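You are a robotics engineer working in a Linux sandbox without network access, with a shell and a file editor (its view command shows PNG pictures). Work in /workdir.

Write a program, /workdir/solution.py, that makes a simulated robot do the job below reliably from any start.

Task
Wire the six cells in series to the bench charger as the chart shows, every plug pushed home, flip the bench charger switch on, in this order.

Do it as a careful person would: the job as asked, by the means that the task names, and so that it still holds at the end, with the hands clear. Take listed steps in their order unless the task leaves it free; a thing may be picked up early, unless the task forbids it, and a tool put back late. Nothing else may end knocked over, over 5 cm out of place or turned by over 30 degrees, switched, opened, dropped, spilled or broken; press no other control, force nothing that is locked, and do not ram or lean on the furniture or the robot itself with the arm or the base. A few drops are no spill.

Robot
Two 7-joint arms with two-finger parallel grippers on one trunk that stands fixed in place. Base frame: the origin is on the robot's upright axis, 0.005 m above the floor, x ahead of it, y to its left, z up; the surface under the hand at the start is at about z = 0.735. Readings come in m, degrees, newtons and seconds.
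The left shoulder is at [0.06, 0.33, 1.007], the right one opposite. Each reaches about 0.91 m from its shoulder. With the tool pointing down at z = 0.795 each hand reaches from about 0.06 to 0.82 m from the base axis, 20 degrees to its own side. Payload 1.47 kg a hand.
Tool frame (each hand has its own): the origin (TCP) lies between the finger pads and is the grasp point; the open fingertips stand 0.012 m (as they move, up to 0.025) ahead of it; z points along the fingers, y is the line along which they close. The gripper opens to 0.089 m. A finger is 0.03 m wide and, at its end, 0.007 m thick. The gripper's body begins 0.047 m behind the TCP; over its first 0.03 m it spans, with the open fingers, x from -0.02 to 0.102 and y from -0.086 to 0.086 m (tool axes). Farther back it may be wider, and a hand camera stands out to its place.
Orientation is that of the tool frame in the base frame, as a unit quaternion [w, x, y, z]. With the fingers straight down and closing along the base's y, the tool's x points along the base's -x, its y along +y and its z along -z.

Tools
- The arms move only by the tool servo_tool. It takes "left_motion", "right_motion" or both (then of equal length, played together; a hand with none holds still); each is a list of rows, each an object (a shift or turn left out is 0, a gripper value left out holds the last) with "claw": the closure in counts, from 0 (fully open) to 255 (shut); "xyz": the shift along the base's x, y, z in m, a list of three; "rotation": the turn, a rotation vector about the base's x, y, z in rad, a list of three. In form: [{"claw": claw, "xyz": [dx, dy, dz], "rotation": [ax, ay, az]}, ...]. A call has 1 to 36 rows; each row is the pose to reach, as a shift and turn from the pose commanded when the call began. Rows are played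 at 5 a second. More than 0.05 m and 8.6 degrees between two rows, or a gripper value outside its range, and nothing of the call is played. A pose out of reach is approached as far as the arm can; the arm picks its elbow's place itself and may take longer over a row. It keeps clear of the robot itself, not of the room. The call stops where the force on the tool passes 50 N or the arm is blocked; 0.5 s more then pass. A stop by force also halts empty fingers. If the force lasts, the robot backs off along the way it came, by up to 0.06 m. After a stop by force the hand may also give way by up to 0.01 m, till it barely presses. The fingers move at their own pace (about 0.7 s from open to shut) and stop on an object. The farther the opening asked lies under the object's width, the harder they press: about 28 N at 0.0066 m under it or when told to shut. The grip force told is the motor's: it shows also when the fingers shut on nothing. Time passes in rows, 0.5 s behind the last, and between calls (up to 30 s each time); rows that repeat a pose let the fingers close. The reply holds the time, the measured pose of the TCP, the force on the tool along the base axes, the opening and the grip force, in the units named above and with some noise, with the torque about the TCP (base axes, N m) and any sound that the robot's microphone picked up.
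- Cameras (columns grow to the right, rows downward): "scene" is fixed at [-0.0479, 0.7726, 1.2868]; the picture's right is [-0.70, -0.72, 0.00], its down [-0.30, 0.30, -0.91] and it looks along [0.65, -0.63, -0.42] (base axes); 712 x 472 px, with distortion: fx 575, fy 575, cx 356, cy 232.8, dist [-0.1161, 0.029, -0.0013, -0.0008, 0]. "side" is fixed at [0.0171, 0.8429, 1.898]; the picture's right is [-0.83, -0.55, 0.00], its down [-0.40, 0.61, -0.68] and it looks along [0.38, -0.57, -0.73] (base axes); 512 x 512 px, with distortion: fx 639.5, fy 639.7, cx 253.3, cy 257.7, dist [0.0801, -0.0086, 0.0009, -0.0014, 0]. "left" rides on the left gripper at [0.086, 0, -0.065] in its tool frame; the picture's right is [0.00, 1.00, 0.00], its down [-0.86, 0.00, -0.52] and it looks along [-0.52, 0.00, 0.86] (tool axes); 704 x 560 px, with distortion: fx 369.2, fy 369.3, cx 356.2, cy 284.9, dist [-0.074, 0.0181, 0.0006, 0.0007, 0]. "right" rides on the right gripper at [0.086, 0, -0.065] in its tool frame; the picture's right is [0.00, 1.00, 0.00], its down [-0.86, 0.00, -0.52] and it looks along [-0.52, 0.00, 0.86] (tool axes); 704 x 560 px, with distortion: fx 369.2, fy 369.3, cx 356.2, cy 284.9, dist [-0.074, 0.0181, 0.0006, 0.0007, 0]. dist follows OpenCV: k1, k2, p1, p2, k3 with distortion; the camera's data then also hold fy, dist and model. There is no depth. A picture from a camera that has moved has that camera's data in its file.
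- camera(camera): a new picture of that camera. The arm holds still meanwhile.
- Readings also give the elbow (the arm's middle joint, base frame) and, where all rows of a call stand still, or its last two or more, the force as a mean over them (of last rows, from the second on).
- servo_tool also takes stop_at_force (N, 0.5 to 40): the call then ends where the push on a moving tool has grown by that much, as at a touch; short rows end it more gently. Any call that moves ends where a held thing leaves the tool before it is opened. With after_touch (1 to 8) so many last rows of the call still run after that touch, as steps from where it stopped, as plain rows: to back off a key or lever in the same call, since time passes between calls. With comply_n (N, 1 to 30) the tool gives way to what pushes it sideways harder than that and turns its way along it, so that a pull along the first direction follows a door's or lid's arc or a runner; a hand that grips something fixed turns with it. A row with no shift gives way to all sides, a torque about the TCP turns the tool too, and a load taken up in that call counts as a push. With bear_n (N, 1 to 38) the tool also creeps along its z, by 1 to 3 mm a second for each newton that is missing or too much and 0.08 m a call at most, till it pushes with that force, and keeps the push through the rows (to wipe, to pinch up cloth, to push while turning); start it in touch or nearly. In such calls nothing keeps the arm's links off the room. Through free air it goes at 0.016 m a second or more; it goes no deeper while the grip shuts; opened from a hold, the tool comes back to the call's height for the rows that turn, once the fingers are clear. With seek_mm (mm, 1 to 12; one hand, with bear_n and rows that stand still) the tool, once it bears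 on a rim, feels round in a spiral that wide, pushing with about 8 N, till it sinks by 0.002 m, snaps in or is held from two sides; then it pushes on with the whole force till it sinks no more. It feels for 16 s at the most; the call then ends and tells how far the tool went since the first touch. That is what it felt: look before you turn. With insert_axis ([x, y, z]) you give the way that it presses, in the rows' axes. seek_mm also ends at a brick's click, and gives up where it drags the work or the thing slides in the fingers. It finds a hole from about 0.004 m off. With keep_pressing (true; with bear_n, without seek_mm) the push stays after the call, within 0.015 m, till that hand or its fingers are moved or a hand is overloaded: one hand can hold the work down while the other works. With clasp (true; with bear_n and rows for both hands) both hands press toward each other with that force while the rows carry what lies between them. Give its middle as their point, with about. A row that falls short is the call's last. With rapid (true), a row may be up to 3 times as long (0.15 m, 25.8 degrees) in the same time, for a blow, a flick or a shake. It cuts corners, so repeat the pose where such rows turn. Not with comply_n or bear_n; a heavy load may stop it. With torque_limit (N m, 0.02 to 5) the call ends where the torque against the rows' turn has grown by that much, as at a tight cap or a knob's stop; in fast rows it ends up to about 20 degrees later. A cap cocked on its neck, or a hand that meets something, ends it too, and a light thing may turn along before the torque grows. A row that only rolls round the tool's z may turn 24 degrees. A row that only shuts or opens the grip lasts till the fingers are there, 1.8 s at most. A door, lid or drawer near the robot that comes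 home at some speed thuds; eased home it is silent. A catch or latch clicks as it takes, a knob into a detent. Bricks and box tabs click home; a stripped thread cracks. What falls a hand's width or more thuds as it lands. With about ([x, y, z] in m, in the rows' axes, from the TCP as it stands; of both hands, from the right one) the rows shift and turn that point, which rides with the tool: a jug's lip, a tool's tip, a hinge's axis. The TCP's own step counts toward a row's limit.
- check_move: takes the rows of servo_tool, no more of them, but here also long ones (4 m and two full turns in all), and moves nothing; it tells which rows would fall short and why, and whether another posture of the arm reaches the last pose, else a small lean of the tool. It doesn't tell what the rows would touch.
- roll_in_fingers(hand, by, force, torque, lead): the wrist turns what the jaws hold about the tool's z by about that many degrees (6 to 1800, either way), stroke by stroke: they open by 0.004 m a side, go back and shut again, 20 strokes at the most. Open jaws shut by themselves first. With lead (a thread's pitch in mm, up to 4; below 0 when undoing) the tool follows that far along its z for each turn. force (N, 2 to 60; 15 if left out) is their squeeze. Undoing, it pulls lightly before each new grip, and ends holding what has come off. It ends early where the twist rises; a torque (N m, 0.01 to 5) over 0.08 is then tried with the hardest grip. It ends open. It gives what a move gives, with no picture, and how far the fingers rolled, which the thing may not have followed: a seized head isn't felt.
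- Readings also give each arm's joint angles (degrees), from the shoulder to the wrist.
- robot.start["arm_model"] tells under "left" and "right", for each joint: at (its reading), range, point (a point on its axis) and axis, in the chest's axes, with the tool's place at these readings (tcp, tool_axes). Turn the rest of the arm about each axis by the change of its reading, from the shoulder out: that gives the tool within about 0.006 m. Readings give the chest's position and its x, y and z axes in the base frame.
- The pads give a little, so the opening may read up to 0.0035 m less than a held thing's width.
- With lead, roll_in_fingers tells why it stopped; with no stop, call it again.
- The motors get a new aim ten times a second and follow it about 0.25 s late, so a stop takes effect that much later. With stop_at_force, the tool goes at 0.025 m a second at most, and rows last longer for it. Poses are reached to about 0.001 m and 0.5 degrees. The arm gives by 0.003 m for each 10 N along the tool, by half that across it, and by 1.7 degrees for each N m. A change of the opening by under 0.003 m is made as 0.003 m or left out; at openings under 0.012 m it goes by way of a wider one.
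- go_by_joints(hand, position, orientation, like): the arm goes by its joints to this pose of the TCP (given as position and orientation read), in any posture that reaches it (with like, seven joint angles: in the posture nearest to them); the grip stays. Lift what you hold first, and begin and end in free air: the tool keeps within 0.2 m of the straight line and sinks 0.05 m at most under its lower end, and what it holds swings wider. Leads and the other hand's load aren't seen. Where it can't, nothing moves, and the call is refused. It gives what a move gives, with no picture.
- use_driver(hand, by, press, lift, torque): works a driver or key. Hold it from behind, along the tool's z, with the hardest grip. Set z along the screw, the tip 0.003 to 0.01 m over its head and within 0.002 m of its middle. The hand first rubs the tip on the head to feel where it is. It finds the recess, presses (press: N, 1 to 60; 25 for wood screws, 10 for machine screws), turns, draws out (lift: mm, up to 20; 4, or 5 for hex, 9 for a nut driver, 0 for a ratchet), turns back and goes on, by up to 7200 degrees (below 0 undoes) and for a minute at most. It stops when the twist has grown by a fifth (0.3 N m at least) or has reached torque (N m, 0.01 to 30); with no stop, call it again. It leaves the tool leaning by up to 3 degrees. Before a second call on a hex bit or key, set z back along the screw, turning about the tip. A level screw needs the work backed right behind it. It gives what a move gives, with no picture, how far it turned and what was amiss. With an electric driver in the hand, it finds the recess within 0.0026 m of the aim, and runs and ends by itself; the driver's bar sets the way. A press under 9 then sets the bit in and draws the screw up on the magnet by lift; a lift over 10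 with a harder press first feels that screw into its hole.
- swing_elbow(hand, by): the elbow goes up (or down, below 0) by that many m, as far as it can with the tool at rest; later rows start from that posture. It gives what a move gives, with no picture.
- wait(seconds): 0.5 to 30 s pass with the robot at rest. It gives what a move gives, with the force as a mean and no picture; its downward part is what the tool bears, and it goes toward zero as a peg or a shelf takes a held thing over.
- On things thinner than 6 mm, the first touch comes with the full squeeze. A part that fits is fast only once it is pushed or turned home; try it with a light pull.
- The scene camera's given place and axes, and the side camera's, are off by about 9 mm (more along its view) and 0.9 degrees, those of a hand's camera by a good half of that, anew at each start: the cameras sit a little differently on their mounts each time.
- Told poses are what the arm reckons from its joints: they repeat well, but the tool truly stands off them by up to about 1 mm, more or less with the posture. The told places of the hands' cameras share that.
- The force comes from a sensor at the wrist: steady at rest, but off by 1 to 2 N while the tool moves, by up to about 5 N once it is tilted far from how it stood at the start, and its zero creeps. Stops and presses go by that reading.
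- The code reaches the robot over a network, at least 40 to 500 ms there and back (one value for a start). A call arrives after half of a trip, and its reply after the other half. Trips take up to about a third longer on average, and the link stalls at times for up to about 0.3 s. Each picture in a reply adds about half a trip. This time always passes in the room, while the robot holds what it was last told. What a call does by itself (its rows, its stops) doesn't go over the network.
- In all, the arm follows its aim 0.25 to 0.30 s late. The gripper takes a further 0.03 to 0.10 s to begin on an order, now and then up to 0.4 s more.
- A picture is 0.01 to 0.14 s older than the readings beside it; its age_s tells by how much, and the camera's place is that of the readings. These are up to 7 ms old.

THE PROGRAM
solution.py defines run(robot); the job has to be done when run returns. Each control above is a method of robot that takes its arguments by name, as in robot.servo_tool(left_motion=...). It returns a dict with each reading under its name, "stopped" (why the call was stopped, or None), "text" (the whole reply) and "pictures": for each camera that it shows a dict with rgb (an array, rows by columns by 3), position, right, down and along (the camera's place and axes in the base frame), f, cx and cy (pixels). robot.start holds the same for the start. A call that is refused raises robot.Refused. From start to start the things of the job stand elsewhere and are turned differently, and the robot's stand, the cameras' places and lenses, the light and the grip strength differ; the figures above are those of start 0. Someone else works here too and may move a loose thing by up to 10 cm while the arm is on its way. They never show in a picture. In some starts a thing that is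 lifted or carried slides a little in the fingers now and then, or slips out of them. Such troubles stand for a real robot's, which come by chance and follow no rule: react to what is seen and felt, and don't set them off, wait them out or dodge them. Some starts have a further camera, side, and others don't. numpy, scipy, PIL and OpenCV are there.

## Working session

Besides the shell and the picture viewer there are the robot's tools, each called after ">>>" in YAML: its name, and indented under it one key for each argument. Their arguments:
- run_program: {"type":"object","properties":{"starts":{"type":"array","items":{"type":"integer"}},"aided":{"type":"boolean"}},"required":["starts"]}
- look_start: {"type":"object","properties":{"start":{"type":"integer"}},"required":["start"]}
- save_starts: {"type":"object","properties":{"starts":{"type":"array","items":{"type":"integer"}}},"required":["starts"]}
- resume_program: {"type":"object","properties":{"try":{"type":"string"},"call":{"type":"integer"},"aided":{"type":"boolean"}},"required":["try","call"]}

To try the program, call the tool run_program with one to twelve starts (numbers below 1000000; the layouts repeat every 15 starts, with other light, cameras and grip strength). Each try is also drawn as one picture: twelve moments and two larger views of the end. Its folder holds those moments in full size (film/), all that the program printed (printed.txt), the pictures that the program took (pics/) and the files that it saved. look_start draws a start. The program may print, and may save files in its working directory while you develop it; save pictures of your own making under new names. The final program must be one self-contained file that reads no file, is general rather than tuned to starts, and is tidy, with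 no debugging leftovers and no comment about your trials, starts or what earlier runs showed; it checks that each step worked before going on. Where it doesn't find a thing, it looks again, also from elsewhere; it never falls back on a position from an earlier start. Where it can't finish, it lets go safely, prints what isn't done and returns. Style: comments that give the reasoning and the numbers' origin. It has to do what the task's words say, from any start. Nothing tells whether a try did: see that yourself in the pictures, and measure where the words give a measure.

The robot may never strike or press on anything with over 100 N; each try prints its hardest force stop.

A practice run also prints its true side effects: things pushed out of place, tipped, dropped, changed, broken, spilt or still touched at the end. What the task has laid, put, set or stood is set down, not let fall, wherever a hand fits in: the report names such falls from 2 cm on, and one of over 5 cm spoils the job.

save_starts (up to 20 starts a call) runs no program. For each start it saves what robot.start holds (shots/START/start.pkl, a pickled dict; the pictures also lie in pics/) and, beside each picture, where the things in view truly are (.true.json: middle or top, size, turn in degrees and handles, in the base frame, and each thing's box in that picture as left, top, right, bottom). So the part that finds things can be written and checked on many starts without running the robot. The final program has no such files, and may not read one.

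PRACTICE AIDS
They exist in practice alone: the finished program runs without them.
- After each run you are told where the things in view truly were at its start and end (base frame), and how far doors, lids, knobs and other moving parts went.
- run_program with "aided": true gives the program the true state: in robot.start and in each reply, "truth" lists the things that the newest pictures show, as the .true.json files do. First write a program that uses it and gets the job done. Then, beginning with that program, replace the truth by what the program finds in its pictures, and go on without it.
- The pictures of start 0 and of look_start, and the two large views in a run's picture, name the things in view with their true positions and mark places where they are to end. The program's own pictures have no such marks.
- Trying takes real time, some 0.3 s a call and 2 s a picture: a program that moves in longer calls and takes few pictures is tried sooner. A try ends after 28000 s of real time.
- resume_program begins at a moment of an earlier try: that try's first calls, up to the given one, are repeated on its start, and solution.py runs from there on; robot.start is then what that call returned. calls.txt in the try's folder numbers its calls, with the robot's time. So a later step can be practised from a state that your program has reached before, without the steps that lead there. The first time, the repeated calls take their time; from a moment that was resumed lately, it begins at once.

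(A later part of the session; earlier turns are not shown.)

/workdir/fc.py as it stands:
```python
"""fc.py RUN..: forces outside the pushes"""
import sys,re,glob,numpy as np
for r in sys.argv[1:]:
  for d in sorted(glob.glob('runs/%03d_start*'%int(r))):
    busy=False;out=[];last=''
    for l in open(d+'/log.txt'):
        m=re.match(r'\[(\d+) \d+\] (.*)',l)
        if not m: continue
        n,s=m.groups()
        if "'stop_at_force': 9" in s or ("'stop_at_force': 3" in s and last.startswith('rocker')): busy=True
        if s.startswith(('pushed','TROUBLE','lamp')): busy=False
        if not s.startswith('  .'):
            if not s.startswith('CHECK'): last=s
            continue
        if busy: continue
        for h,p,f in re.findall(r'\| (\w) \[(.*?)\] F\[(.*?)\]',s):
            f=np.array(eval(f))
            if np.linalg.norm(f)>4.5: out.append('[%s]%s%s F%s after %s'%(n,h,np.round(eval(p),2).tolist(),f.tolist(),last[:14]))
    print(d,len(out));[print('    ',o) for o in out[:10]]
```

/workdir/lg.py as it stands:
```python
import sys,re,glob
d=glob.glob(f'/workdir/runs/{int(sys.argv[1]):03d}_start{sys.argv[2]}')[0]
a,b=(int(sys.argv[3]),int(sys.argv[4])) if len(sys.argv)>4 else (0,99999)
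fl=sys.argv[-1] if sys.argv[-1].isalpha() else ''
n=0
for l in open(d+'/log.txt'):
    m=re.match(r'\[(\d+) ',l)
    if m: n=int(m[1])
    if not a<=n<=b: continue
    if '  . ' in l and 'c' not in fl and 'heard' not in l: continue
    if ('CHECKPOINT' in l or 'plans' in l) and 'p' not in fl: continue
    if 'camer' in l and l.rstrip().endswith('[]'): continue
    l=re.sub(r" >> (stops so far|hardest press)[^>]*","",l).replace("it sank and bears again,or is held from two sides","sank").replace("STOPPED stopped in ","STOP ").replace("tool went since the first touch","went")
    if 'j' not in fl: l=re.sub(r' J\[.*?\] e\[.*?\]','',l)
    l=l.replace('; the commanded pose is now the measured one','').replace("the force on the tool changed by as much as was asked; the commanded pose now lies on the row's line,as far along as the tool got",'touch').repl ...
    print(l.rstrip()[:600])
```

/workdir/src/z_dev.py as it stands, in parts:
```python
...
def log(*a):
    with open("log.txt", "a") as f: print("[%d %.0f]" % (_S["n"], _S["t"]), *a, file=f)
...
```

>>> resume_program:
  try: "021_start120"
  call: 59

```text
start 120: the program ran to its end; ended at 354 s after 170 calls; force stops 0; side effects: none; picture: runs/030_start120/film.png
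truly, at the start (base frame, m): blue lead middle [0.474, 0.168, 0.74]; blue plug middle [0.409, 0.222, 0.743], turned -115.0 degrees; blue plug middle [0.391, 0.184, 0.743], turned -115.0 degrees; blue lead middle [0.584, 0.35, 0.74]; blue plug middle [0.517, 0.402, 0.743], turned -113.0 degrees; blue plug middle [0.501, 0.363, 0.743], turned -113.0 degrees; blue lead middle [0.672, 0.424, 0.74]; blue plug middle [0.612, 0.484, 0.743], turned -120.0 degrees; blue plug middle [0.591, 0.447, 0.743], turned -120.0 degrees; blue lead middle [0.816, 0.338, 0.74]; blue plug middle [0.732, 0.326, 0.743], turned -67.0 degrees; blue plug middle [0.748, 0.288, 0.743], turned -67.0 degrees; blue lead middle [0.833, 0.4, 0.74]; blue plug middle [0.763, 0.444, 0.743], turned -109.0 degrees; blue plug middle [0.748, 0.405, 0.743], turned -105.0 degrees; red lead middle [0.566, -0.226, 0.74]
truly, at the end (base frame, m): blue lead middle [0.474, 0.168, 0.74]; blue plug middle [0.409, 0.222, 0.743], turned -115.0 degrees; blue plug middle [0.391, 0.184, 0.743], turned -115.0 degrees; blue lead middle [0.584, 0.35, 0.74]; blue plug middle [0.517, 0.402, 0.743], turned -113.0 degrees; blue plug middle [0.501, 0.363, 0.743], turned -113.0 degrees; blue lead middle [0.672, 0.424, 0.74]; blue plug middle [0.612, 0.484, 0.743], turned -120.0 degrees; blue plug middle [0.591, 0.447, 0.743], turned -120.0 degrees; blue lead middle [0.816, 0.338, 0.74]; blue plug middle [0.732, 0.326, 0.743], turned -67.0 degrees; blue plug middle [0.748, 0.288, 0.743], turned -67.0 degrees; blue lead middle [0.833, 0.4, 0.74]; blue plug middle [0.763, 0.444, 0.743], turned -109.0 degrees; blue plug middle [0.748, 0.405, 0.743], turned -105.0 degrees; red lead middle [0.62, -0.052, 0.874]
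calls 229 sim 353.5 real 423
```

>>> resume_program:
  try: "021_start120"
  call: 137

```text
start 120: the program ran to its end; ended at 453 s after 158 calls; force stops 0; side effects: pressed on wallx- with the arm or base; picture: runs/031_start120/film.png
truly, at the start (base frame, m): blue lead middle [0.474, 0.168, 0.74]; blue plug middle [0.409, 0.222, 0.743], turned -115.0 degrees; blue plug middle [0.391, 0.184, 0.743], turned -115.0 degrees; blue lead middle [0.584, 0.35, 0.74]; blue plug middle [0.517, 0.402, 0.743], turned -113.0 degrees; blue plug middle [0.501, 0.363, 0.743], turned -113.0 degrees; blue lead middle [0.672, 0.424, 0.74]; blue plug middle [0.612, 0.484, 0.743], turned -120.0 degrees; blue plug middle [0.591, 0.447, 0.743], turned -120.0 degrees; blue lead middle [0.816, 0.338, 0.74]; blue plug middle [0.732, 0.326, 0.743], turned -67.0 degrees; blue plug middle [0.748, 0.288, 0.743], turned -67.0 degrees; blue lead middle [0.833, 0.4, 0.74]; blue plug middle [0.763, 0.444, 0.743], turned -109.0 degrees; blue plug middle [0.748, 0.405, 0.743], turned -105.0 degrees; red lead middle [0.566, -0.226, 0.74]
truly, at the end (base frame, m): blue lead middle [0.703, 0.037, 0.898]; blue plug middle [0.672, 0.028, 0.844], turned -169.0 degrees; blue plug middle [0.672, 0.076, 0.844], turned 19.0 degrees; blue lead middle [0.584, 0.35, 0.74]; blue plug middle [0.517, 0.402, 0.743], turned -113.0 degrees; blue plug middle [0.501, 0.363, 0.743], turned -113.0 degrees; blue lead middle [0.672, 0.424, 0.74]; blue plug middle [0.612, 0.484, 0.743], turned -120.0 degrees; blue plug middle [0.591, 0.447, 0.743], turned -120.0 degrees; blue lead middle [0.816, 0.338, 0.74]; blue plug middle [0.732, 0.326, 0.743], turned -67.0 degrees; blue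 plug middle [0.748, 0.288, 0.743], turned -67.0 degrees; blue lead middle [0.833, 0.4, 0.74]; blue plug middle [0.763, 0.444, 0.743], turned -109.0 degrees; blue plug middle [0.748, 0.405, 0.743], turned -105.0 degrees; red lead middle [0.728, -0.054, 0.865]
calls 295 sim 453.0 real 489
```

```bash
cd /workdir && for r in 30 31; do python sm.py $r | grep -v sought | cut -c1-260; done; python fc.py 30 31
```

```text
== runs/030_start120
   ![61] >> heard: thud,thud
   !![67] TROUBLE the plug slipped out of the left hand
[84] pick(0.40,0.10 s0.79)
   !![94] TROUBLE the fingers missed the red plug
[111] pick(0.41,0.09 s0.89)
   ![118] STOPPED stopped in row 15 (right hand): the held thing left the tool; the commanded pose is now the measured one >> heard: thud,thud
   !![118] TROUBLE a move of the right hand fell short (stopped in row 15 (right hand): the held thing left the tool; the commanded pose is now the measured one)
[134] pick(0.45,-0.02 s0.95) [151]lean17@134 s0.94 b1/1.0 [168]lean45@-40 s0.91 b2/0.9 taut329
   !![177] TROUBLE the red plug sat badly in the right hand
    [194]lean17@-53 s0.87 b3/0.9 R41 s0.97 L40 s0.84 ag(0.8,-0.7 s0.88) [204]c+(0.6) in10 3 9 9* 12* 17*>18(-0.8,0.2) ag(0.7,-0.3 s1.00) [217]1+(0.7) in7 6 11 15 18 18* 21*>19(0.0,-0.7)
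== runs/031_start120
   !![145] TROUBLE the plug slipped out of the right hand
[162] pick(0.40,0.05 s0.94) [179]lean44@39 s0.96 b2/1.0 [196]lean3@13 s1.00 b0/1.0 taut214
   !![205] TROUBLE the blue plug sat badly in the right hand
   ![212] STOPPED stopped in row 8 (right hand): the arm was blocked (forearm on something outside); the commanded pose is now the measured one >> the right forearm leant on someth
   !![213] TROUBLE a move of the right hand fell short (stopped in row 8 (right hand): the arm was blocked (forearm on something outside); the commanded pose is now the measured one
   ![220] STOPPED stopped in row 6 (right hand): the arm was blocked (forearm on something outside); the commanded pose is now the measured one >> the right forearm leant on someth
   !![221] TROUBLE a move of the right hand fell short (stopped in row 6 (right hand): the arm was blocked (forearm on something outside); the commanded pose is now the measured one
   ![228] STOPPED stopped in row 6 (right hand): the arm was blocked (forearm on something outside); the commanded pose is now the measured one >> the right forearm leant on someth
   ![229] >> the right forearm leant on something,up to 54 N>> stops so far: 3
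   !![229] TROUBLE a move of the right hand fell short (stopped in row 6 (right hand): the arm was blocked (forearm on something outside); the commanded pose is now the measured one
   ![235] STOPPED stopped in row 6 (right hand): the arm was blocked (forearm on something outside); the commanded pose is now the measured one >> the right forearm leant on someth
   ![236] STOPPED stopped in row 3 (right hand): the arm was blocked (forearm on something outside); the commanded pose is now the measured one >> the right forearm leant on someth
   !![236] TROUBLE a move of the right hand fell short (stopped in row 6 (right hand): the arm was blocked (forearm on something outside); the commanded pose is now the measured one
   ![240] >> the right forearm leant on something,up to 12 N>> stops so far: 5
   ![241] >> the right forearm leant on something,up to 11 N>> stops so far: 5
   ![242] STOPPED stopped in row 4 (right hand): the arm was blocked (forearm on something outside); the commanded pose is now the measured one >> the right forearm leant on someth
   !![243] TROUBLE a move of the right hand fell short (stopped in row 4 (right hand): the arm was blocked (forearm on something outside); the commanded pose is now the measured one
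   ![249] >> the right forearm leant on something,up to 14 N>> stops so far: 6
    [259]lean14@-101 s0.98 b0/1.0 R38 s0.97 L39 s0.93 ag(0.8,-0.8 s0.96) [269]1-(0.5) in10 3 8 8* 10* 15*>19(-0.5,0.0) ag(0.1,0.4 s0.95) [282]2+(0.7) in2
    0 5 10 11 12* 17*>18(0.5,-0.3)
runs/030_start120 0
runs/031_start120 0
```

```bash
cd /workdir && python lg.py 31 120 198 214 cj | cut -c1-200 | grep -v camer; python lg.py 30 120 109 119 c | cut -c1-160| grep -v camer; cat elb.py; python elb.py 21 -0.39 | head -30
```

```text
[198 321]   . servo  3s | L [0.3967,0.114,0.958] F[-0.2,-0.2,0.1] op 0.0396/0 J[12,-30,13,156,58,35,98] e[-0.04,0.34,1.29]
[199 321] hanging Plug([0.4014 0.1049 0.9234], [0. 0. 1.], 0.89) guess [0.4014 0.105  0.9394]
[199 321] between Plug([0.4008 0.1052 0.9244], [ 0.043 -0.016  0.999], 0.98) moved [ 0.0001 -0.0001 -0.    ]
[200 323]   . servo  2s | L [0.3968,0.1141,0.958] F[-0.2,-0.3,0.1] op 0.0115/28 J[12,-30,13,156,58,35,98] e[-0.04,0.34,1.29]
[201 327]   . servo  10s | R [0.3707,0.0387,0.9994] F[0.5,-0.7,0.0] op 0.0120/28 J[98,-17,-32,141,-82,51,-70] e[0.09,-0.37,1.3] | L [0.4587,0.0818,1.1778] F[-0.4,0.5,-0.1] op 0.0115/28 J[10,3,27,79,-1
[202 333]   . servo {'stop_at_force': 3} 15s | R [0.3587,0.0333,0.9684] F[1.2,-0.1,2.0] op 0.0120/28 J[98,-15,-32,144,-85,50,-64] e[0.09,-0.36,1.3] STOP row 24 (right hand): touch
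[202 333] taut 0.21384064121702737
[203 335]   . servo  6s | R [0.4269,0.0479,0.9983] F[0.4,-0.2,-0.5] op 0.0120/27 J[94,-9,-37,134,-83,41,-72] e[0.09,-0.33,1.3]
[204 337]   . servo  3s | R [0.4267,0.0479,0.9983] F[0.3,-0.2,-0.3] op 0.0497/0 J[94,-9,-37,134,-83,41,-72] e[0.09,-0.33,1.3]
[205 339]   . servo  3s | R [0.3579,0.0352,0.9992] F[0.4,-0.3,0.0] op 0.0497/0 J[98,-19,-30,142,-81,53,-70] e[0.09,-0.38,1.3]
[205 339] TROUBLE the blue plug sat badly in the right hand
[209 340]   . wait {'seconds': 0.5} 1s | R [0.358,0.0352,0.9991] F[0.4,-0.4,0.2] op 0.0497/0 J[98,-19,-30,142,-81,53,-70] e[0.09,-0.38,1.3] | L [0.4583,0.0818,1.1768] F[-0.5,0.5,0.0] op 0.0115/28 J[10
[210 341]   . servo  1s | R [0.358,0.0352,0.9991] F[0.4,-0.3,0.2] op 0.0405/0 J[98,-19,-30,142,-81,53,-70] e[0.09,-0.38,1.3]
[211 343]   . servo  2s | R [0.3174,0.0279,1.0278] F[0.2,-0.3,0.1] op 0.0405/0 J[99,-26,-23,144,-75,61,-72] e[0.09,-0.41,1.29]
[212 346]   . servo  6s | R [0.4095,-0.0835,1.0356] F[0.3,-0.9,0.0] op 0.0405/0 J[90,-40,-39,141,-57,57,-111] e[0.09,-0.48,1.26] STOP row 8 (right hand): the arm was blocked (forearm on something outs
[213 348]   . servo  4s | R [0.3383,0.002,1.0285] F[0.5,-0.5,0.2] op 0.0405/0 J[91,-30,-23,145,-70,56,-81] e[0.08,-0.43,1.29]>> stops so far: 1
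[213 348] TROUBLE a move of the right hand fell short (stopped in row 8 (right hand): the arm was blocked (forearm on something outside))
[110 168]   . servo  3s | R [0.4099,0.0892,0.829] F[0.1,-0.4,0.3] op 0.0260/0
[111 168] close [Plug([0.4111 0.088  0.7445], [ 0.99  -0.139  0.   ], 0.89)]
[112 170]   . servo  1s | R [0.4255,0.0852,0.7795] F[0.2,-0.4,0.1] op 0.0260/0
[113 171]   . servo  1s | R [0.4253,0.0864,0.7796] F[0.2,-0.4,0.1] op 0.0260/0
[114 174]   . servo {'stop_at_force': 4} 3s | R [0.4255,0.0884,0.7706] F[-0.6,0.0,2.1] op 0.0260/0 STOP row 8 (right hand): touch
[114 174] touch [0.0003 0.0024 0.0041]
[115 175]   . servo  2s | R [0.4251,0.086,0.7721] F[0.0,-0.3,0.1] op 0.0260/0
[116 176]   . servo  3s | R [0.425,0.0862,0.7722] F[0.0,-0.3,0.1] op 0.0103/27
[117 181]   . servo  9s | R [0.4006,0.0883,1.1987] F[-0.1,-0.6,-0.3] op 0.0103/28
[118 184]   . servo  6s | R [0.4377,0.0045,1.2264] F[0.3,-0.6,0.5] op 0.0000/22 STOP row 15 (right hand): the held thing left the tool >> heard: thud,thud
[118 184] TROUBLE a move of the right hand fell short (stopped in row 15 (right hand): the held thing left the tool)
import sys,re,glob
for d in sorted(glob.glob('runs/%03d_*'%int(sys.argv[1]))):
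    out=[]
    for l in open(d+'/log.txt'):
        m=re.search(r'^\[(\d+) .*? \. (\w+).*?\| R (\[.*?\]) .*?J(\[.*?\]) e(\[.*?\])',l)
        if m and eval(m[5])[1]<float(sys.argv[2]) and m[2]!='wait': out.append('  %s %s %s J%s e%s'%m.groups())
    print(d,len(out));print('\n'.join(out[:int(sys.argv[3]) if len(sys.argv)>3 else 8]))
runs/021_start114 6
  266 servo [0.7225,-0.3906,0.7639] J[-22,56,26,72,-25,58,-110] e[0.32,-0.41,1.13]
  267 servo [0.7231,-0.3901,0.7649] J[-22,56,26,72,-25,58,-110] e[0.32,-0.41,1.13]
  268 servo [0.7232,-0.3914,0.7638] J[-22,56,26,72,-26,58,-111] e[0.32,-0.41,1.13]
  269 servo [0.7233,-0.3914,0.757] J[-22,57,26,72,-26,57,-111] e[0.32,-0.41,1.13]
  270 servo [0.7232,-0.3915,0.7587] J[-22,56,26,72,-26,58,-111] e[0.32,-0.41,1.13]
  271 servo [0.723,-0.3915,0.7587] J[-22,57,26,71,-25,58,-111] e[0.32,-0.41,1.13]
runs/021_start115 0

runs/021_start116 0

runs/021_start117 0

runs/021_start118 0

runs/021_start119 0

runs/021_start120 0

runs/021_start121 0

runs/021_start122 0

runs/021_start123 0
```

```bash
cd /workdir && grep -h "\] touch" runs/02[01]*/log.txt | python -c "
import sys,re,numpy as np
v=np.array([[float(x) for x in re.findall(r'-?\d+\.\d*',l.split('touch')[1])] for l in sys.stdin]);print(len(v),np.sort(v[:,2])[[0,1,2,60,-5,-4,-3,-2,-1]])"
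cat > el2.py <<'EOF'
import sys,re,glob,numpy as np
for r in sys.argv[1:]:
  for d in sorted(glob.glob('runs/%03d_*'%int(r))):
    out=[];rig=None;last=''
    for l in open(d+'/log.txt'):
        if '] rig ' in l: rig=[float(x) for x in re.findall(r'-?\d+\.\d*',l.split('rig')[1])][:4]
        m=re.search(r'^\[(\d+) .*? \. (\w+).*?\| R (\[.*?\]) .*?J(\[.*?\]) e(\[.*?\])',l)
        if m and m[2]!='wait': out.append((eval(m[5]),m[1],m[3],m[4]))
    a=np.radians(rig[3]);f=lambda e:-(e[0]-rig[0])*np.sin(a)+(e[1]-rig[1])*np.cos(a)
    w=min(out,key=lambda o:f(o[0]));print(d[5:],np.round(rig,2),round(f(w[0]),3),*w)
EOF
python el2.py 20 21; grep -l "forearm leant\|upper arm leant\|elbow leant" runs/*/log.txt | while read f; do echo $f $(grep -m1 -o "rig \[.*\] [-0-9.]* " $f | cut -c1-45) $(grep -m1 "leant" $f | grep -o "| R [^|>]*" | grep -o "J\[.*\] e\[[^]]*\]"); done
```

```text
126 [-0.0018 -0.0016 -0.0016 -0.0005  0.0009  0.0009  0.0009  0.001   0.001 ]
020_start101 [ 0.63  0.04  0.84 -4.59] -0.455 [0.04, -0.37, 1.3] 467 [0.3757,0.0148,1.015] [60,-18,-4,139,-47,41,-102]
020_start102 [0.66 0.03 0.83 6.46] -0.353 [0.31, -0.36, 1.16] 291 [0.7466,-0.4085,0.7666] [-5,48,-3,85,12,33,-26]
020_start104 [ 0.6   0.02  0.84 -0.28] -0.44 [0.01, -0.42, 1.29] 386 [0.4231,-0.1761,0.9902] [52,-29,-19,144,-32,53,-116]
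020_start105 [0.63 0.1  0.84 0.11] -0.465 [0.06, -0.37, 1.3] 451 [0.5003,-0.2,1.0453] [51,-15,-30,121,-13,61,-158]
020_start108 [ 0.64  0.03  0.84 -3.62] -0.435 [0.04, -0.37, 1.3] 146 [0.3799,0.0124,1.0086] [60,-18,-4,139,-48,40,-101]
020_start111 [0.65 0.12 0.83 5.67] -0.433 [0.06, -0.37, 1.3] 468 [0.5001,-0.2007,1.0388] [46,-14,-26,122,-11,60,-160]
020_start112 [ 0.64 -0.    0.83 -2.24] -0.41 [0.03, -0.39, 1.3] 356 [0.4542,-0.188,0.986] [48,-23,-20,140,-31,49,-117]
020_start113 [0.68 0.06 0.85 5.08] -0.375 [0.05, -0.37, 1.3] 173 [0.3871,0.0111,1.0166] [62,-18,-6,138,-48,40,-103]
021_start114 [0.66 0.08 0.83 9.14] -0.434 [0.32, -0.41, 1.13] 266 [0.7225,-0.3906,0.7639] [-22,56,26,72,-25,58,-110]
021_start115 [0.64 0.17 0.84 3.54] -0.5 [0.04, -0.37, 1.3] 516 [0.3783,0.0142,1.0137] [62,-18,-6,138,-47,41,-102]
021_start116 [ 0.63  0.04  0.84 -4.72] -0.456 [0.04, -0.37, 1.3] 126 [0.3809,0.011,1.0097] [61,-18,-5,139,-48,40,-102]
021_start117 [0.66 0.03 0.83 6.39] -0.343 [0.31, -0.35, 1.17] 290 [0.7472,-0.4104,0.7724] [-4,48,-4,85,13,34,-26]
021_start118 [ 0.66 -0.02  0.84 -6.08] -0.411 [0.05, -0.37, 1.3] 310 [0.4196,-0.0411,0.9648] [54,-17,-10,145,-56,30,-101]
021_start119 [ 0.6   0.02  0.84 -0.31] -0.41 [0.03, -0.39, 1.3] 346 [0.4428,-0.1822,0.9444] [48,-22,-21,146,-34,42,-116]
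021_start120 [0.63 0.1  0.83 0.03] -0.466 [0.06, -0.37, 1.3] 399 [0.5004,-0.2,1.0388] [50,-15,-29,122,-12,60,-158]
021_start121 [ 0.65  0.04  0.84 -1.73] -0.415 [0.05, -0.36, 1.3] 346 [0.3931,0.0131,1.0051] [60,-16,-6,138,-49,38,-102]
021_start122 [ 0.65  0.06  0.84 -6.2 ] -0.493 [0.06, -0.37, 1.3] 446 [0.4993,-0.2001,1.0443] [48,-15,-27,121,-12,61,-156]
021_start123 [ 0.64  0.03  0.83 -3.64] -0.434 [0.04, -0.37, 1.3] 198 [0.3733,0.014,1.0007] [60,-18,-4,140,-49,39,-100]
runs/011_start2/log.txt rig [0.647 0.0618 0.8455] -6.140489268221417 J[62,-30,-32,144,-53,50,-103] e[0.03,-0.44,1.28]
runs/031_start120/log.txt J[90,-40,-39,141,-57,57,-111] e[0.09,-0.48,1.26]
```

```bash
cd /workdir && ls && wc -l src/*.py && cat src/e_job.py
```

```text
build.py
common.py
dev.py
e1.py
e2.py
e3.py
e4.py
e5.py
e6.py
e7.py
e8.py
e9.py
ed.py
el2.py
elb.py
fc.py
gp.py
grips.py
hv.py
kin.py
lg.py
lib0.py
mb.py
pics
pushes.py
runs
shots
show.py
sm.py
solution.py
src
src_v1
src_v2
src_v3
src_v4
start0
sv.py
t1.py
t2.py
t3.py
t4.py
t5.py
t6.py
t7.py
t8.py
t9.py
tr_drop.py
tr_lean.py
tr_look.py
tr_one.py
tr_push.py
tr_str.py
tr_sw.py
tv.py
v
  223 src/a_base.py
  164 src/b_rig.py
  223 src/c_plugs.py
  183 src/d_arms.py
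  660 src/e_job.py
   55 src/z_dev.py
 1508 total
# --------------------------------------------------------------------- job

# The chart's leads, each with the sockets for the right and the left hand. A plugging
# hand's camera skims the sockets in front of it and to its left, so those come later.
LEADS = [("red", "charger+", "1+"), ("blue", "1-", "2+"), ("blue", "2-", "3+"),
         ("black", "charger-", "6-"), ("blue", "6+", "5-"), ("blue", "5+", "4-"), ("blue", "4+", "3-")]
CABLE = {"blue": 0.21, "red": 0.33, "black": 0.33}      # lengths, measured in the pictures
SIDE = {"right": -1, "left": 1}
MOST_SETBACKS = 8       # with one lead, before the job is given up

# The fingers slant 39 degrees to a plug that they plug in: under 33 the gripper's back would push
# the hanging cable, and over 44 the camera would sit on the sockets (over 48 with the pin half in).
SLANT, LEAST_TILT, HOME_TILT, MOST_TILT = 39, 33, 44, 48
PADS = np.array([0.0004, 0, 0.0175])    # the spot of the tool frame that grips a plug 0.02 behind its face

# The gripper's outermost points in the tool frame, at the opening for picking: fingers,
# knuckles, body, camera, the box on its back, and the wrist.
PICK_OPENING = 0.026
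GRIPPER = np.array([(x, side * y, z) for side in (1, -1) for xs, y, zs in [
    ((-15, 15), 21, (24, 12)), ((-15, 15), 28, (0, -20)), ((-18, 18), 42, (-35,)),
    ((-20, 20), 66, (-45, -65)), ((-40, 40), 56, (-70, -100, -140)), ((70, 106), 24, (-48, -80)),
    ((-63,), 25, (-85, -120)), ((-45, 45), 45, (-180, -230))] for x in xs for z in zs]) / 1000


def gripper_gap(a, b):
    """How far apart the convex hulls of two grippers in these poses are; below 0 where they overlap."""
    ways = np.mgrid[-8:9, -8:9, -8:9].reshape(3, -1).T
    ways = unit(ways[np.abs(ways).max(1) == 8])
    first, second = ((position + GRIPPER @ axes.T) @ ways.T for position, axes in (a, b))
    return (first.min(0) - second.max(0)).max()


def plugging_grip(slant=SLANT):
    """A plug as the fingers hold it for plugging in, in the tool frame."""
    tail = turn(Y, slant) @ -Z
    return Plug(PADS - 0.02 * tail, tail, score=1)


def slant_of(grip):
    return angle_between(grip.tail, -Z)


class Job:
    def __init__(self, robot):
        self.arms = Arms(robot)
        self.rig = None
        self.grips = {}         # by hand: the plug that it holds, in the tool frame
        self.picker = None      # the hand that still holds its plug as it picked it up
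        self.plugged = set()    # the sockets whose plugs have snapped home
        self.setbacks = 0       # with the lead in hand
        self.attempts = Counter()       # by socket
        self.switched = False

    # ----------------------------------------------------------- looking round

    def facing(self, hand, position):
        """A heading for a hand with its camera under it.

        The hands come from different sides, so that both fit over neighbouring sockets.
        Within 30 degrees of the line from the shoulder the wrist would be straight and lock.
        """
        bearing = heading_of(position - self.arms.shoulder(hand))
        return min(bearing - 30, {"right": 10, "left": -60}[hand])

    def let_go(self, hand, opening):
        self.arms.grip(hand, opening)
        self.grips.pop(hand, None)
        if hand == self.picker:
            self.picker = None

    def park(self, hand):
        self.arms.swing(hand, [0.38, SIDE[hand] * 0.34, 1.1], camera_over(0, 20))

    def find_rig(self):
        """Both cameras look at the sockets from several sides, in both ways that they are used."""
        arms, views = self.arms, []
        rounds = {
            "right": [((0.50, -0.10, 1.06), camera_over(15, 25)), ((0.55, -0.06, 0.99), camera_over(30, 31)),
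                      ((0.50, -0.08, 1.00), camera_under(0, 5)), ((0.52, 0.06, 1.00), camera_under(5, 37)),
                      ((0.58, -0.06, 0.96), camera_under(0, 37))],
            "left": [((0.52, 0.18, 1.06), camera_over(-15, 25)), ((0.55, 0.08, 0.99), camera_over(-30, 31)),
                     ((0.55, 0.16, 1.00), camera_under(-60, 5)), ((0.52, 0.10, 1.00), camera_under(-60, 37)),
                     ((0.60, 0.18, 0.96), camera_under(-60, 37))]}
        # After a setback they look from elsewhere.
        shift = np.array([(0, 0, 0), (0, 0.07, 0.02), (0, -0.07, 0.02), (0.04, 0, 0)][self.setbacks % 4])
        for hand in ("left", "right"):
            self.park(OTHER[hand])
            own = []
            for position, axes in rounds[hand]:
                arms.swing(hand, position + shift, axes)
                arms.wait(0.5)
                own.append(arms.look(hand))
            arms.lenses[hand].gain = mat_gain(own[:3])
            views += own
        keep("calib", views)  #dev
        self.rig = Rig(calibrate(views, list(arms.lenses.values())))
        log("rig", self.rig.middle, self.rig.yaw, self.rig.bench, [(l.error, l.gain) for l in arms.lenses.values()])  #dev

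    # ------------------------------------------------------- off the bench

    def plugs_on_bench(self, view, colour, middle, reach, angles=range(0, 360, 8), step=0.001):
        middle = np.array([middle[0], middle[1], self.rig.bench + RADIUS])
        found = plugs_on_plane(view, colour, middle, Y, X, (reach, reach), angles, step, least=0.58)
        return [plug for plug in found if not self.rig.hides(plug.middle, view)]

    def plan_pick(self, hand, plug, view):
        """The cost and the pose of the best grip on a lying plug; the pose is None if there is none."""
        across = np.cross(Z, plug.tail)
        rgb, valid, _ = view.flatten(plug.middle, across, plug.tail, (0.022, 0.017), 0.001)
        beside = np.abs(np.arange(-22, 23)) > 8
        # Anything but bare mat where the fingers come down would be pinched or pressed.
        litter = ((likeness(cv2.blur(rgb, (3, 3)), "mat") < 0.3) & valid)[:, beside].mean()
        best = (np.inf, None)
        for flip, tilt, lean in itertools.product((0, 180), (0, 15, 30), (0, -8, 8)):
            heading = heading_of(turn(Z, flip) @ plug.tail)
            axes = turn(plug.tail, lean) @ camera_over(heading, tilt)
            # The fingertips' lowest edge comes beside the plug's middle, 1 mm over the bench.
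            position = plug.middle - axes @ [-0.0003 * tilt, 0, 0.02]
            lowest = (position + GRIPPER @ axes.T)[:, 2].min()
            position = position + turn(plug.tail, lean) @ Z * (self.rig.bench + 0.001 - lowest)
            clear = min(self.rig.clearance(position + GRIPPER @ axes.T - back * axes[:, 2]).min() for back in (0, 0.06))
            twist = abs(heading - heading_of(position - self.arms.shoulder(hand)))
            # The wrist must also be able to turn on, the short way, to face the other hand.
            if (clear > 0.004 and twist < 125 and abs(heading + SIDE[hand] * 70) < 170
                    and self.arms.stretch(hand, position - 0.07 * axes[:, 2], axes) < 0.615):
                cost = (20 * litter + 150 * max(0.02 - clear, 0) + tilt / 60 + abs(lean) / 10 + flip / 90
                        + 3 * (1 - plug.score))
                best = min(best, (cost, (position, axes)), key=lambda plan: plan[0])
        return best

    def search_bench(self, colour):
        """The hand, a plug of that colour and the pose to grip it in; the hands look until one is found."""
        spots = [("left", 0.45, 0.22), ("left", 0.62, 0.34), ("right", 0.55, -0.3), ("right", 0.42, -0.15),
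                 ("left", 0.45, 0.5), ("right", 0.66, -0.36)]
        # The blue leads are laid out on the left, the charger's on the right.
        spots.sort(key=lambda spot: (spot[0] == "left") != (colour == "blue"))
        for hand, x, y in spots:
            y += self.rig.middle[1] - 0.04
            if self.arms.position(OTHER[hand])[1] * SIDE[hand] > -0.15:
                self.park(OTHER[hand])
            self.arms.swing(hand, [x, y, 1.05], camera_over(0, 28))
            self.arms.grip(hand, FULL_OPENING)
            view = self.arms.look(hand)
            keep("bench", (view, colour, self.rig))  #dev
            plans = [(*self.plan_pick(hand, plug, view), plug) for plug in self.plugs_on_bench(view, colour, (x + 0.04, y), 0.3)]
            log("plans", [(round(float(c), 2), p) for c, _, p in plans])  #dev
            # Near leads go first, so that far ones are not dragged across them.
            plans = sorted((plan for plan in plans if plan[1]), key=lambda plan: plan[0] + 4 * plan[2].face[0])
            if plans:
                return hand, plans[0][2], plans[0][1]
        raise Trouble(f"no {colour} lead was found within reach")

    def shove(self, hand, plug, position, axes):
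        """The shut fingers push a lying plug back by its pin, away from whatever lay in their way beside it."""
        start, end = (position + 0.002 * Z + along * plug.tail for along in (-0.056, -0.005))
        if min(self.rig.clearance(spot + GRIPPER @ axes.T).min() for spot in (start, end)) > 0.003:
            self.arms.move(hand, position + 0.03 * Z, axes)
            self.arms.move(hand, start + 0.03 * Z, opening=0)
            self.arms.nudge(hand, -0.03 * Z, 10, stop_at_force=4)
            self.arms.nudge(hand, end - start, 12, stop_at_force=4)

    def pick(self, colour):
        """One hand lifts a lead by a plug until it hangs free in front of the cells."""
        arms = self.arms
        hand, plug, (position, axes) = self.search_bench(colour)
        near = position - 0.065 * axes[:, 2]
        high = np.array([min(near[0], 0.62), near[1], self.rig.bench + 0.22])
        arms.follow({hand: [(high, axes), (near, axes)]}, {hand: PICK_OPENING})
        try:
            view = arms.look(hand)
            keep("close", (view, colour, self.rig, plug))  #dev
            found = self.plugs_on_bench(view, colour, plug.middle, 0.05, heading_of(plug.tail) + np.arange(-14, 15, 2))
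            found = [close for close in found if np.linalg.norm(close.middle - plug.middle) < 0.015]
            log("close", found)  #dev
            pose = self.plan_pick(hand, found[0], view)[1] if found else None
            if pose is None:
                raise Trouble(f"the {colour} plug is no longer where it was seen")
            position, axes = pose
            arms.place(hand, position + 0.013 * Z, axes)
            # The fingertips feel for the bench, then clear it by what they advance in shutting.
            arms.nudge(hand, -0.019 * Z, 10, stop_at_force=4)
            log("touch", arms.position(hand) - position)  #dev
            arms.nudge(hand, 0.0022 * Z, 1)
            arms.grip(hand, 0)
            if not arms.holds_plug(hand):
                arms.grip(hand, PICK_OPENING)
                self.shove(hand, found[0], position, axes)
                raise Trouble(f"the fingers missed the {colour} plug")
        except Trouble:
            arms.follow({hand: [(near, axes), (high, axes)]})
            raise
        self.grips[hand], self.picker = found[0].within(*arms.pose(hand)), hand
        top = self.rig.bench + CABLE[colour] + 0.09
        arms.follow({hand: [(near + 0.02 * Z, axes), (np.array([min(near[0], 0.52), near[1], top]), axes),
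                            (np.array([0.40, near[1], top + 0.04]), axes)]}, pace=0.028)

    # ---------------------------------------------------------- in the air

    def station(self, taker, colour):
        """Where a plug is to hang for the taker, in the free strip before the cells.

        Blue plugs hang higher than the blue loops that the right camera sees behind them.
        Long leads hang lower, since the other hand must hold them a lead's length higher.
        """
        y, short, long = {"right": (0.05, 0.245, 0.195), "left": (0.07, 0.19, 0.13)}[taker]
        return np.array([0.44, y, self.rig.bench + (short if colour == "blue" else long)])

    def taking_pose(self, hand, plug, back=0.0, aside=0.0, least_tilt=LEAST_TILT):
        """The pose that has the plug between the pads, drawn back level and turned about it.

        The cable keeps some of a bend, so the plug hangs leaning. The hand follows that as far as it
        can; a lean of up to 20 degrees to the side is left for the shutting fingers to set right.
        """
        heading = self.facing(hand, plug.face) + aside
        away, left = (np.degrees(np.arctan2(plug.tail @ level(heading + way), plug.tail[2])) for way in (0, 90))
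        most_tilt = 65 - 10 * (self.setbacks // 2 % 2)
        # A coiled lead hangs short, and the hand must then lean back from the holder. The hulls
        # bridge the grippers' hollows, so they may overlap by a centimetre before these touch.
        for tilt in np.arange(np.clip(SLANT - away, least_tilt, most_tilt), 66, 2):
            axes = turn(level(heading), np.clip(left, -20, 20) - left) @ camera_under(heading, tilt)
            pose = (plug.at(0.02) - axes @ PADS - back * level(heading), axes)
            if gripper_gap(pose, self.arms.pose(OTHER[hand])) > -0.012:
                return pose
        raise Trouble(f"the plug hangs too near the {OTHER[hand]} hand")

    def offering_pose(self, holder, colour):
        """The holder's pose in which the lead's other plug hangs at the other hand's station."""
        grip = self.grips[holder]
        # The first headings mostly turn the plug's lean to the side; after a setback others are tried.
        if holder == self.picker:
            axes = camera_over(-SIDE[holder] * (70, 45, 90)[self.setbacks % 3], 20)
        else:
            axes = camera_under({"right": (20, -15, 5), "left": (-120, -70, -150)}[holder][self.setbacks // 3 % 3], -8)
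        # The stiff cable arches out, and hangs down the less the steeper it leaves the hand
        # (measured where it leaves level and 45 degrees upward).
        tail = axes @ grip.tail
        out, down = 0.07 - 0.04 * tail[2], CABLE[colour] + 0.008 - 0.065 * tail[2]
        above = self.station(OTHER[holder], colour) - out * unit(tail * [1, 1, 0]) + down * Z
        return above - axes @ grip.middle, axes

    def sight_hanging(self, hand, colour, guess, reach):
        view = self.arms.look(hand)
        keep("hang", (view, colour, guess, reach))  #dev
        # Plugs that already stand in their sockets must not be taken for it.
        standing = [self.rig.sockets[name] + Z * BODY / 2 - view.position for name in self.plugged]
        plug = next((plug for plug in hanging_plugs(view, colour, guess, reach)
                     if all(angle_between(plug.middle - view.position, sight) > 1.5 for sight in standing)), None)
< truncated lines 311-431 >
... 0.02, self.rig.bench + 0.22])
        places = {"right": right, "left": right + [0.07, 0.10, 0]}
        arms.follow({hand: [(place, camera_under(self.facing(hand, place), SLANT))] for hand, place in places.items()})
        self.check_grips()
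        views = {hand: arms.look(hand) for hand in HANDS}
        keep("held", (views, colour, dict(self.grips)))  #dev
        for hand in HANDS:
            holder = (views[hand].tcp, views[hand].tool_axes)
            self.grips[hand] = held_plug(list(views.values()), colour, holder, self.grips[hand])
            log("held", hand, self.grips[hand], "slant %.1f" % slant_of(self.grips[hand]), "tip", self.grips[hand].at(-PIN))  #dev

    def fit_to_plug(self, hand):
        """Whether the pads have enough of the plug, and it can be set upright into a socket."""
        grip = self.grips[hand]
        # The socket straightens a plug that is 3 degrees off.
        return grip.score > 0.55 and 28 < slant_of(grip) < MOST_TILT + 3 and np.linalg.norm(grip.at(0.02) - PADS) < 0.009

    # ------------------------------------------------------------ plugging in

    def plugging_pose(self, hand, name, height):
        """The pose that has the held plug upright, its pin's tip so high over the socket."""
        grip, socket = self.grips[hand], self.rig.sockets[name]
        heading = self.facing(hand, socket)
        if name == "3-":
            heading = self.rig.yaw - 80      # from the side, as the plug in 4+ stands in front of it
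        axes = camera_under(heading, min(slant_of(grip), MOST_TILT))
        return socket + height * Z - axes @ grip.at(-PIN), axes

    def carry_over(self, name):
        """The right hand brings its plug over the socket, and the left keeps the lead's other end beside it."""
        position, axes = self.plugging_pose("right", name, 0.03)
        left = position + self.rig.axes @ [0.015, 0.13, 0.015]
        self.arms.follow({"right": [(position, axes)], "left": [(left, camera_under(self.facing("left", left), SLANT))]})

    def recheck_grip(self, hand, colour, misses):
        """Both cameras look whether the plug has slid in the fingers; returns their views, its own first."""
        self.check_grips()
        views = [self.arms.look(hand), self.arms.look(OTHER[hand])]
        again = held_plug(views, colour, (views[0].tcp, views[0].tool_axes), self.grips[hand])
        keep("socket", (*views, colour, self.rig, self.grips[hand]))  #dev
        log("again", hand, again, "tip moved", again.at(-PIN) - self.grips[hand].at(-PIN))  #dev
        # Against the cluttered cells this measure scatters by 2 mm along the plug and up to 5 mm across
        # it. Less counts as a slide only after a miss, since the pin can feel its way that far.
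        slid = again.at(-PIN) - self.grips[hand].at(-PIN)
        scatter = 0.002 if misses % 2 else 0.005
        if again.score > 0.75 and (abs(slid @ again.tail) > 0.002 or np.linalg.norm(slid) > scatter):
            self.grips[hand] = again
        return views

    def aim(self, hand, name, colour, misses):
        """Plug and socket are measured anew from just above, since the cells stand loose."""
        hover = self.plugging_pose(hand, name, (0.03, 0.045, 0.015)[misses % 3])
        if not self.arms.is_at(hand, *hover):
            self.arms.move(hand, *hover)
        socket = self.rig.sockets[name]
        for reach, view in itertools.product((0.008, 0.018), self.recheck_grip(hand, colour, misses)):
            ring = socket_ring(view, socket, reach)
            if ring is not None:
                break
        else:
            raise Trouble(f"the socket {name} was not seen")
        self.rig.sockets[name] = view.at_height(ring, socket[2])[0]
        log("socket moved", name, self.rig.sockets[name] - socket)  #dev
        if len(self.grips) == 2 and not self.fit_to_plug(hand):
            raise Trouble(f"the plug for {name} has slid too far in the fingers")
        self.arms.place(hand, *self.plugging_pose(hand, name, 0.003))

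    def pin_depth(self, hand):
        return self.rig.middle[2] - self.grips[hand].placed(*self.arms.pose(hand)).at(-PIN)[2]

    def enter(self, hand):
        """Sets the pin half way into the bore, which takes under 7 N; tells whether it went in."""
        self.arms.nudge(hand, -0.014 * Z, 9, stop_at_force=9)
        log("entered", self.pin_depth(hand), self.arms.force(hand))  #dev
        # Only a pin that stands on the rim may feel round: one in the bore would drag the cell along.
        if self.pin_depth(hand) < ENTERED:
            self.arms.nudge(hand, np.zeros(3), 2, bear_n=10, seek_mm=3, insert_axis=[0, 0, -1])
            log("NOTE sought", self.pin_depth(hand))  #dev
        self.check_grips()
        return self.pin_depth(hand) > ENTERED

    def grip_afresh(self, hand, name):
        """While the socket holds the plug upright, the fingers take it in the proper grip."""
        self.arms.ease(hand)
        depth = min(self.pin_depth(hand), DETENT)
        self.arms.grip(hand, 0.018)
        self.grips[hand] = plugging_grip()
        self.arms.travel({hand: [self.plugging_pose(hand, name, -depth)]}, {}, 0.01)
        self.arms.grip(hand, 0)
        log("NOTE afresh", depth)  #dev
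        if not self.arms.holds_plug(hand):
            raise Stuck(f"the plug in {name} got away before it was home")

    def push(self, hand, unloaded, most):
        """Pushes the plug on until it snaps home, and tells whether it did; unloaded is the force's zero.

        Each step of 3.5 mm adds about 4 N, as the arm gives. The hand yields to what pushes it sideways.
        """
        arms, snapped = self.arms, False
        for _ in range(13):
            force, depth = arms.force(hand) - unloaded, self.pin_depth(hand)
            log("push", depth, force, arms.heard("snap"))  #dev
            # The snap comes up to 2 mm before the plug bottoms, so a firm step follows it.
            if (snapped and force[2] > 14) or force[2] > most or depth > PIN + 0.003:
                break
            snapped = arms.heard("snap")
            arms.nudge(hand, 0.0002 * force * [1, 1, 0] - (0.0035 + max(DETENT - depth, 0)) * Z, 3)
        arms.ease(hand)
        return arms.heard("snap")

    def plug_in(self, hand, name, colour):
        """The hand pushes its plug into the socket until it snaps, lets go and backs off."""
        arms, misses = self.arms, self.attempts[name]
        self.attempts[name] += 1
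        self.aim(hand, name, colour, misses)
        unloaded, grip, home = arms.force(hand), self.grips[hand], False
        # From some 30 N on a plug slides between the pads, so the 35 N that it may take are tried last.
        most = 27 if misses < 2 else 36
        arms.sounds.clear()
        if self.enter(hand):
            if slant_of(grip) < HOME_TILT and np.linalg.norm(grip.at(0.02) - PADS) < 0.004:
                home = self.push(hand, unloaded, most)
            if not home:
                self.grip_afresh(hand, name)
                home = self.push(hand, unloaded, most)
        if not home:
            # A snap may go unheard: a plug that is all the way in and bears a light pull is home too.
            arms.nudge(hand, (self.pin_depth(hand) + 0.01) * Z, 20, stop_at_force=8)
            if self.pin_depth(hand) < DETENT:
                arms.nudge(hand, (self.pin_depth(hand) + 0.02) * Z, 8)
                raise Trouble(f"the plug did not snap into {name}")
        log("pushed", self.plugging_pose(hand, name, 0)[0] - arms.position(hand))  #dev
        self.plugged.add(name)
        self.let_go(hand, 0.021)
        position, axes = arms.pose(hand)
        clear = position - 0.045 * axes[:, 2]
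        away = clear - 0.1 * unit(axes[:, 2] * [1, 1, 0]) + [0, SIDE[hand] * 0.04, 0.04]
        arms.follow({hand: [(clear, axes), (away, steeper(axes, 22))]})

    # ----------------------------------------------------------- the switch

    def switch_on(self):
        """The edge of the shut fingers presses the rocker's far end, which is marked ON."""
        arms, rig = self.arms, self.rig
        axes = camera_over(rig.yaw + 20, 25)
        lookout = rig.place(ROCKER) + [-0.07, (-0.04, 0.01, -0.07)[self.setbacks % 3], 0.19]
        arms.swing("right", lookout, axes)
        arms.grip("right", 0)
        before = arms.look("right")
        keep("switch", (before, rig))  #dev
        rocker = rig.rocker(before)
        if rocker is None:
            raise Trouble("the charger's switch was not found")
        position = rocker + rig.axes @ [0.009, 0, 0] - axes @ [-0.014, 0, 0.025]
        arms.move("right", position + 0.06 * Z)
        arms.place("right", position + 0.01 * Z)
        unloaded = arms.force("right")
        arms.sounds.clear()
        arms.nudge("right", -0.016 * Z, 10, stop_at_force=3)
        # Each step adds about 4 N, up to the 35 N that a switch may take.
        for _ in range(14):
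            if arms.heard("click") or (arms.force("right") - unloaded)[2] > 36 or arms.position("right")[2] < position[2] - 0.01:
                break
            arms.nudge("right", -0.0035 * Z, 3)
        clicked = arms.heard("click")
        log("switch", clicked, arms.force("right"), arms.position("right") - position)  #dev
        arms.nudge("right", 0.06 * Z - arms.strain["right"], 6)
        arms.move("right", lookout)
        after = arms.look("right")
        keep("switch", (after, rig))  #dev
        log("lamp", rig.lamp(before), rig.lamp(after))  #dev
        self.switched = clicked or rig.lamp(after) > rig.lamp(before) + 30
        if not self.switched:
            raise Trouble("the switch did not click, and the lamp stayed dark")

    # ------------------------------------------------------------ the whole

    def check_grips(self):
        lost = [hand for hand in self.grips if not self.arms.holds_plug(hand)]
        if lost:
            raise Trouble(f"the plug slipped out of the {lost[0]} hand")

    def withdraw(self, hand):
        """An empty hand backs off to its own side of the strip before the cells.

        The fingers point steeply down, as the arm would else fold and stick its elbow out sideways.
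        """
        position, axes = self.arms.pose(hand)
        side = SIDE[hand] * np.clip(SIDE[hand] * position[1], 0.2, 0.36)
        height = self.rig.bench + np.clip(position[2] - self.rig.bench, 0.3, 0.4)
        self.arms.move(hand, [0.5, side, height], steeper(axes, 12))

    def give_way(self, hand):
        """The hand opens and withdraws; one that is low first draws back along its fingers."""
        self.let_go(hand, 0.04)
        position, axes = self.arms.pose(hand)
        if position[2] < self.rig.bench + 0.34:
            self.arms.move(hand, position - 0.05 * axes[:, 2])
        self.withdraw(hand)

    def lay_down(self):
        """The lead in hand is lowered onto the strip before the cells, unless one end is plugged in, and let go."""
        paths = {}
        for hand in self.grips:
            spot = np.array([0.44, 0.06 + SIDE[hand] * 0.075, self.rig.bench])
            axes = camera_over(-SIDE[hand] * 70, 30) if hand == self.picker else camera_under(self.facing(hand, spot), 30)
            paths[hand] = [(spot + 0.25 * Z, axes), (spot + 0.1 * Z, axes)]
        if paths and len(self.plugged) % 2 == 0:
            self.arms.follow(paths, pace=0.025)
            for hand in paths:
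                self.arms.nudge(hand, -0.055 * Z, 14, stop_at_force=3)
        for hand in paths:
            self.give_way(hand)

    def regroup(self):
        """After a trouble: hands without a plug give way, and a lead held only by its cable is laid down."""
        arms = self.arms
        arms.wait(0.5)
        firm = [hand for hand in self.grips if arms.holds_plug(hand)]
        holders = firm or [hand for hand in self.grips if arms.opening(hand) > 0.0015]
        for hand in HANDS:
            if hand not in holders:
                self.give_way(hand)
        if not firm:
            self.lay_down()

    def next_step(self, colour, sockets):
        """Does whatever comes next for this lead, from what the hands hold now."""
        if sockets["right"] in self.plugged:
            if "left" not in self.grips:
                raise Stuck(f"the plug for {sockets['left']} has slipped onto the cells")
            self.plug_in("left", sockets["left"], colour)
            for hand in HANDS:
                self.withdraw(hand)
        elif not self.grips:
            self.pick(colour)
        elif len(self.grips) == 1:
            self.take(OTHER[next(iter(self.grips))], colour)
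        elif self.picker:
            self.hand_over(colour)
        elif unfit := [hand for hand in HANDS if not self.fit_to_plug(hand)]:
            self.straighten(unfit[0], colour)
            raise Trouble(f"the {colour} plug sat badly in the {unfit[0]} hand")
        else:
            self.measure_grips(colour)
            if all(self.fit_to_plug(hand) for hand in HANDS):
                self.carry_over(sockets["right"])
                self.plug_in("right", sockets["right"], colour)

    def persist(self, done, step, *arguments):
        """Repeats the step until done, regrouping after each trouble; too many of them end the job."""
        self.setbacks, shaken = 0, False
        while shaken or not done():
            try:
                if shaken:
                    shaken = False
                    self.regroup()
                else:
                    checkpoint(self)  #dev
                    step(*arguments)
            except (Trouble, ValueError, self.arms.robot.Refused) as trouble:      # a ValueError is a failed fit
                log("TROUBLE", trouble)  #dev
                keep("trouble", [self.arms.look(hand) for hand in HANDS] + [self.arms.robot.camera(camera="scene")["pictures"]["scene"]["rgb"]])  #dev
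                self.setbacks, shaken = self.setbacks + 1, self.rig is not None
                if self.setbacks > MOST_SETBACKS:
                    raise

    def do(self):
        self.persist(lambda: self.rig, self.find_rig)
        for colour, right, left in LEADS:
            self.persist(lambda: left in self.plugged, self.next_step, colour, {"right": right, "left": left})
        self.persist(lambda: self.switched, self.switch_on)

    def stand_clear(self):
        if self.rig and not self.switched:
            self.regroup()
            self.lay_down()
        for hand in HANDS:
            self.park(hand)

    def undone(self):
        return ([f"the plug in {name}" for name in SOCKETS if name not in self.plugged]
                + ([] if self.switched else ["the charger's switch"]))


def run(robot):
    job = Job(robot)
    for part in (job.do, job.stand_clear):
        try:
            part()
        except (Trouble, Stuck, ValueError, robot.Refused) as trouble:
            print(f"giving up: {trouble}")
    print("not done: " + ", ".join(job.undone()) if job.undone() else "all plugs are home and the charger is on")
```

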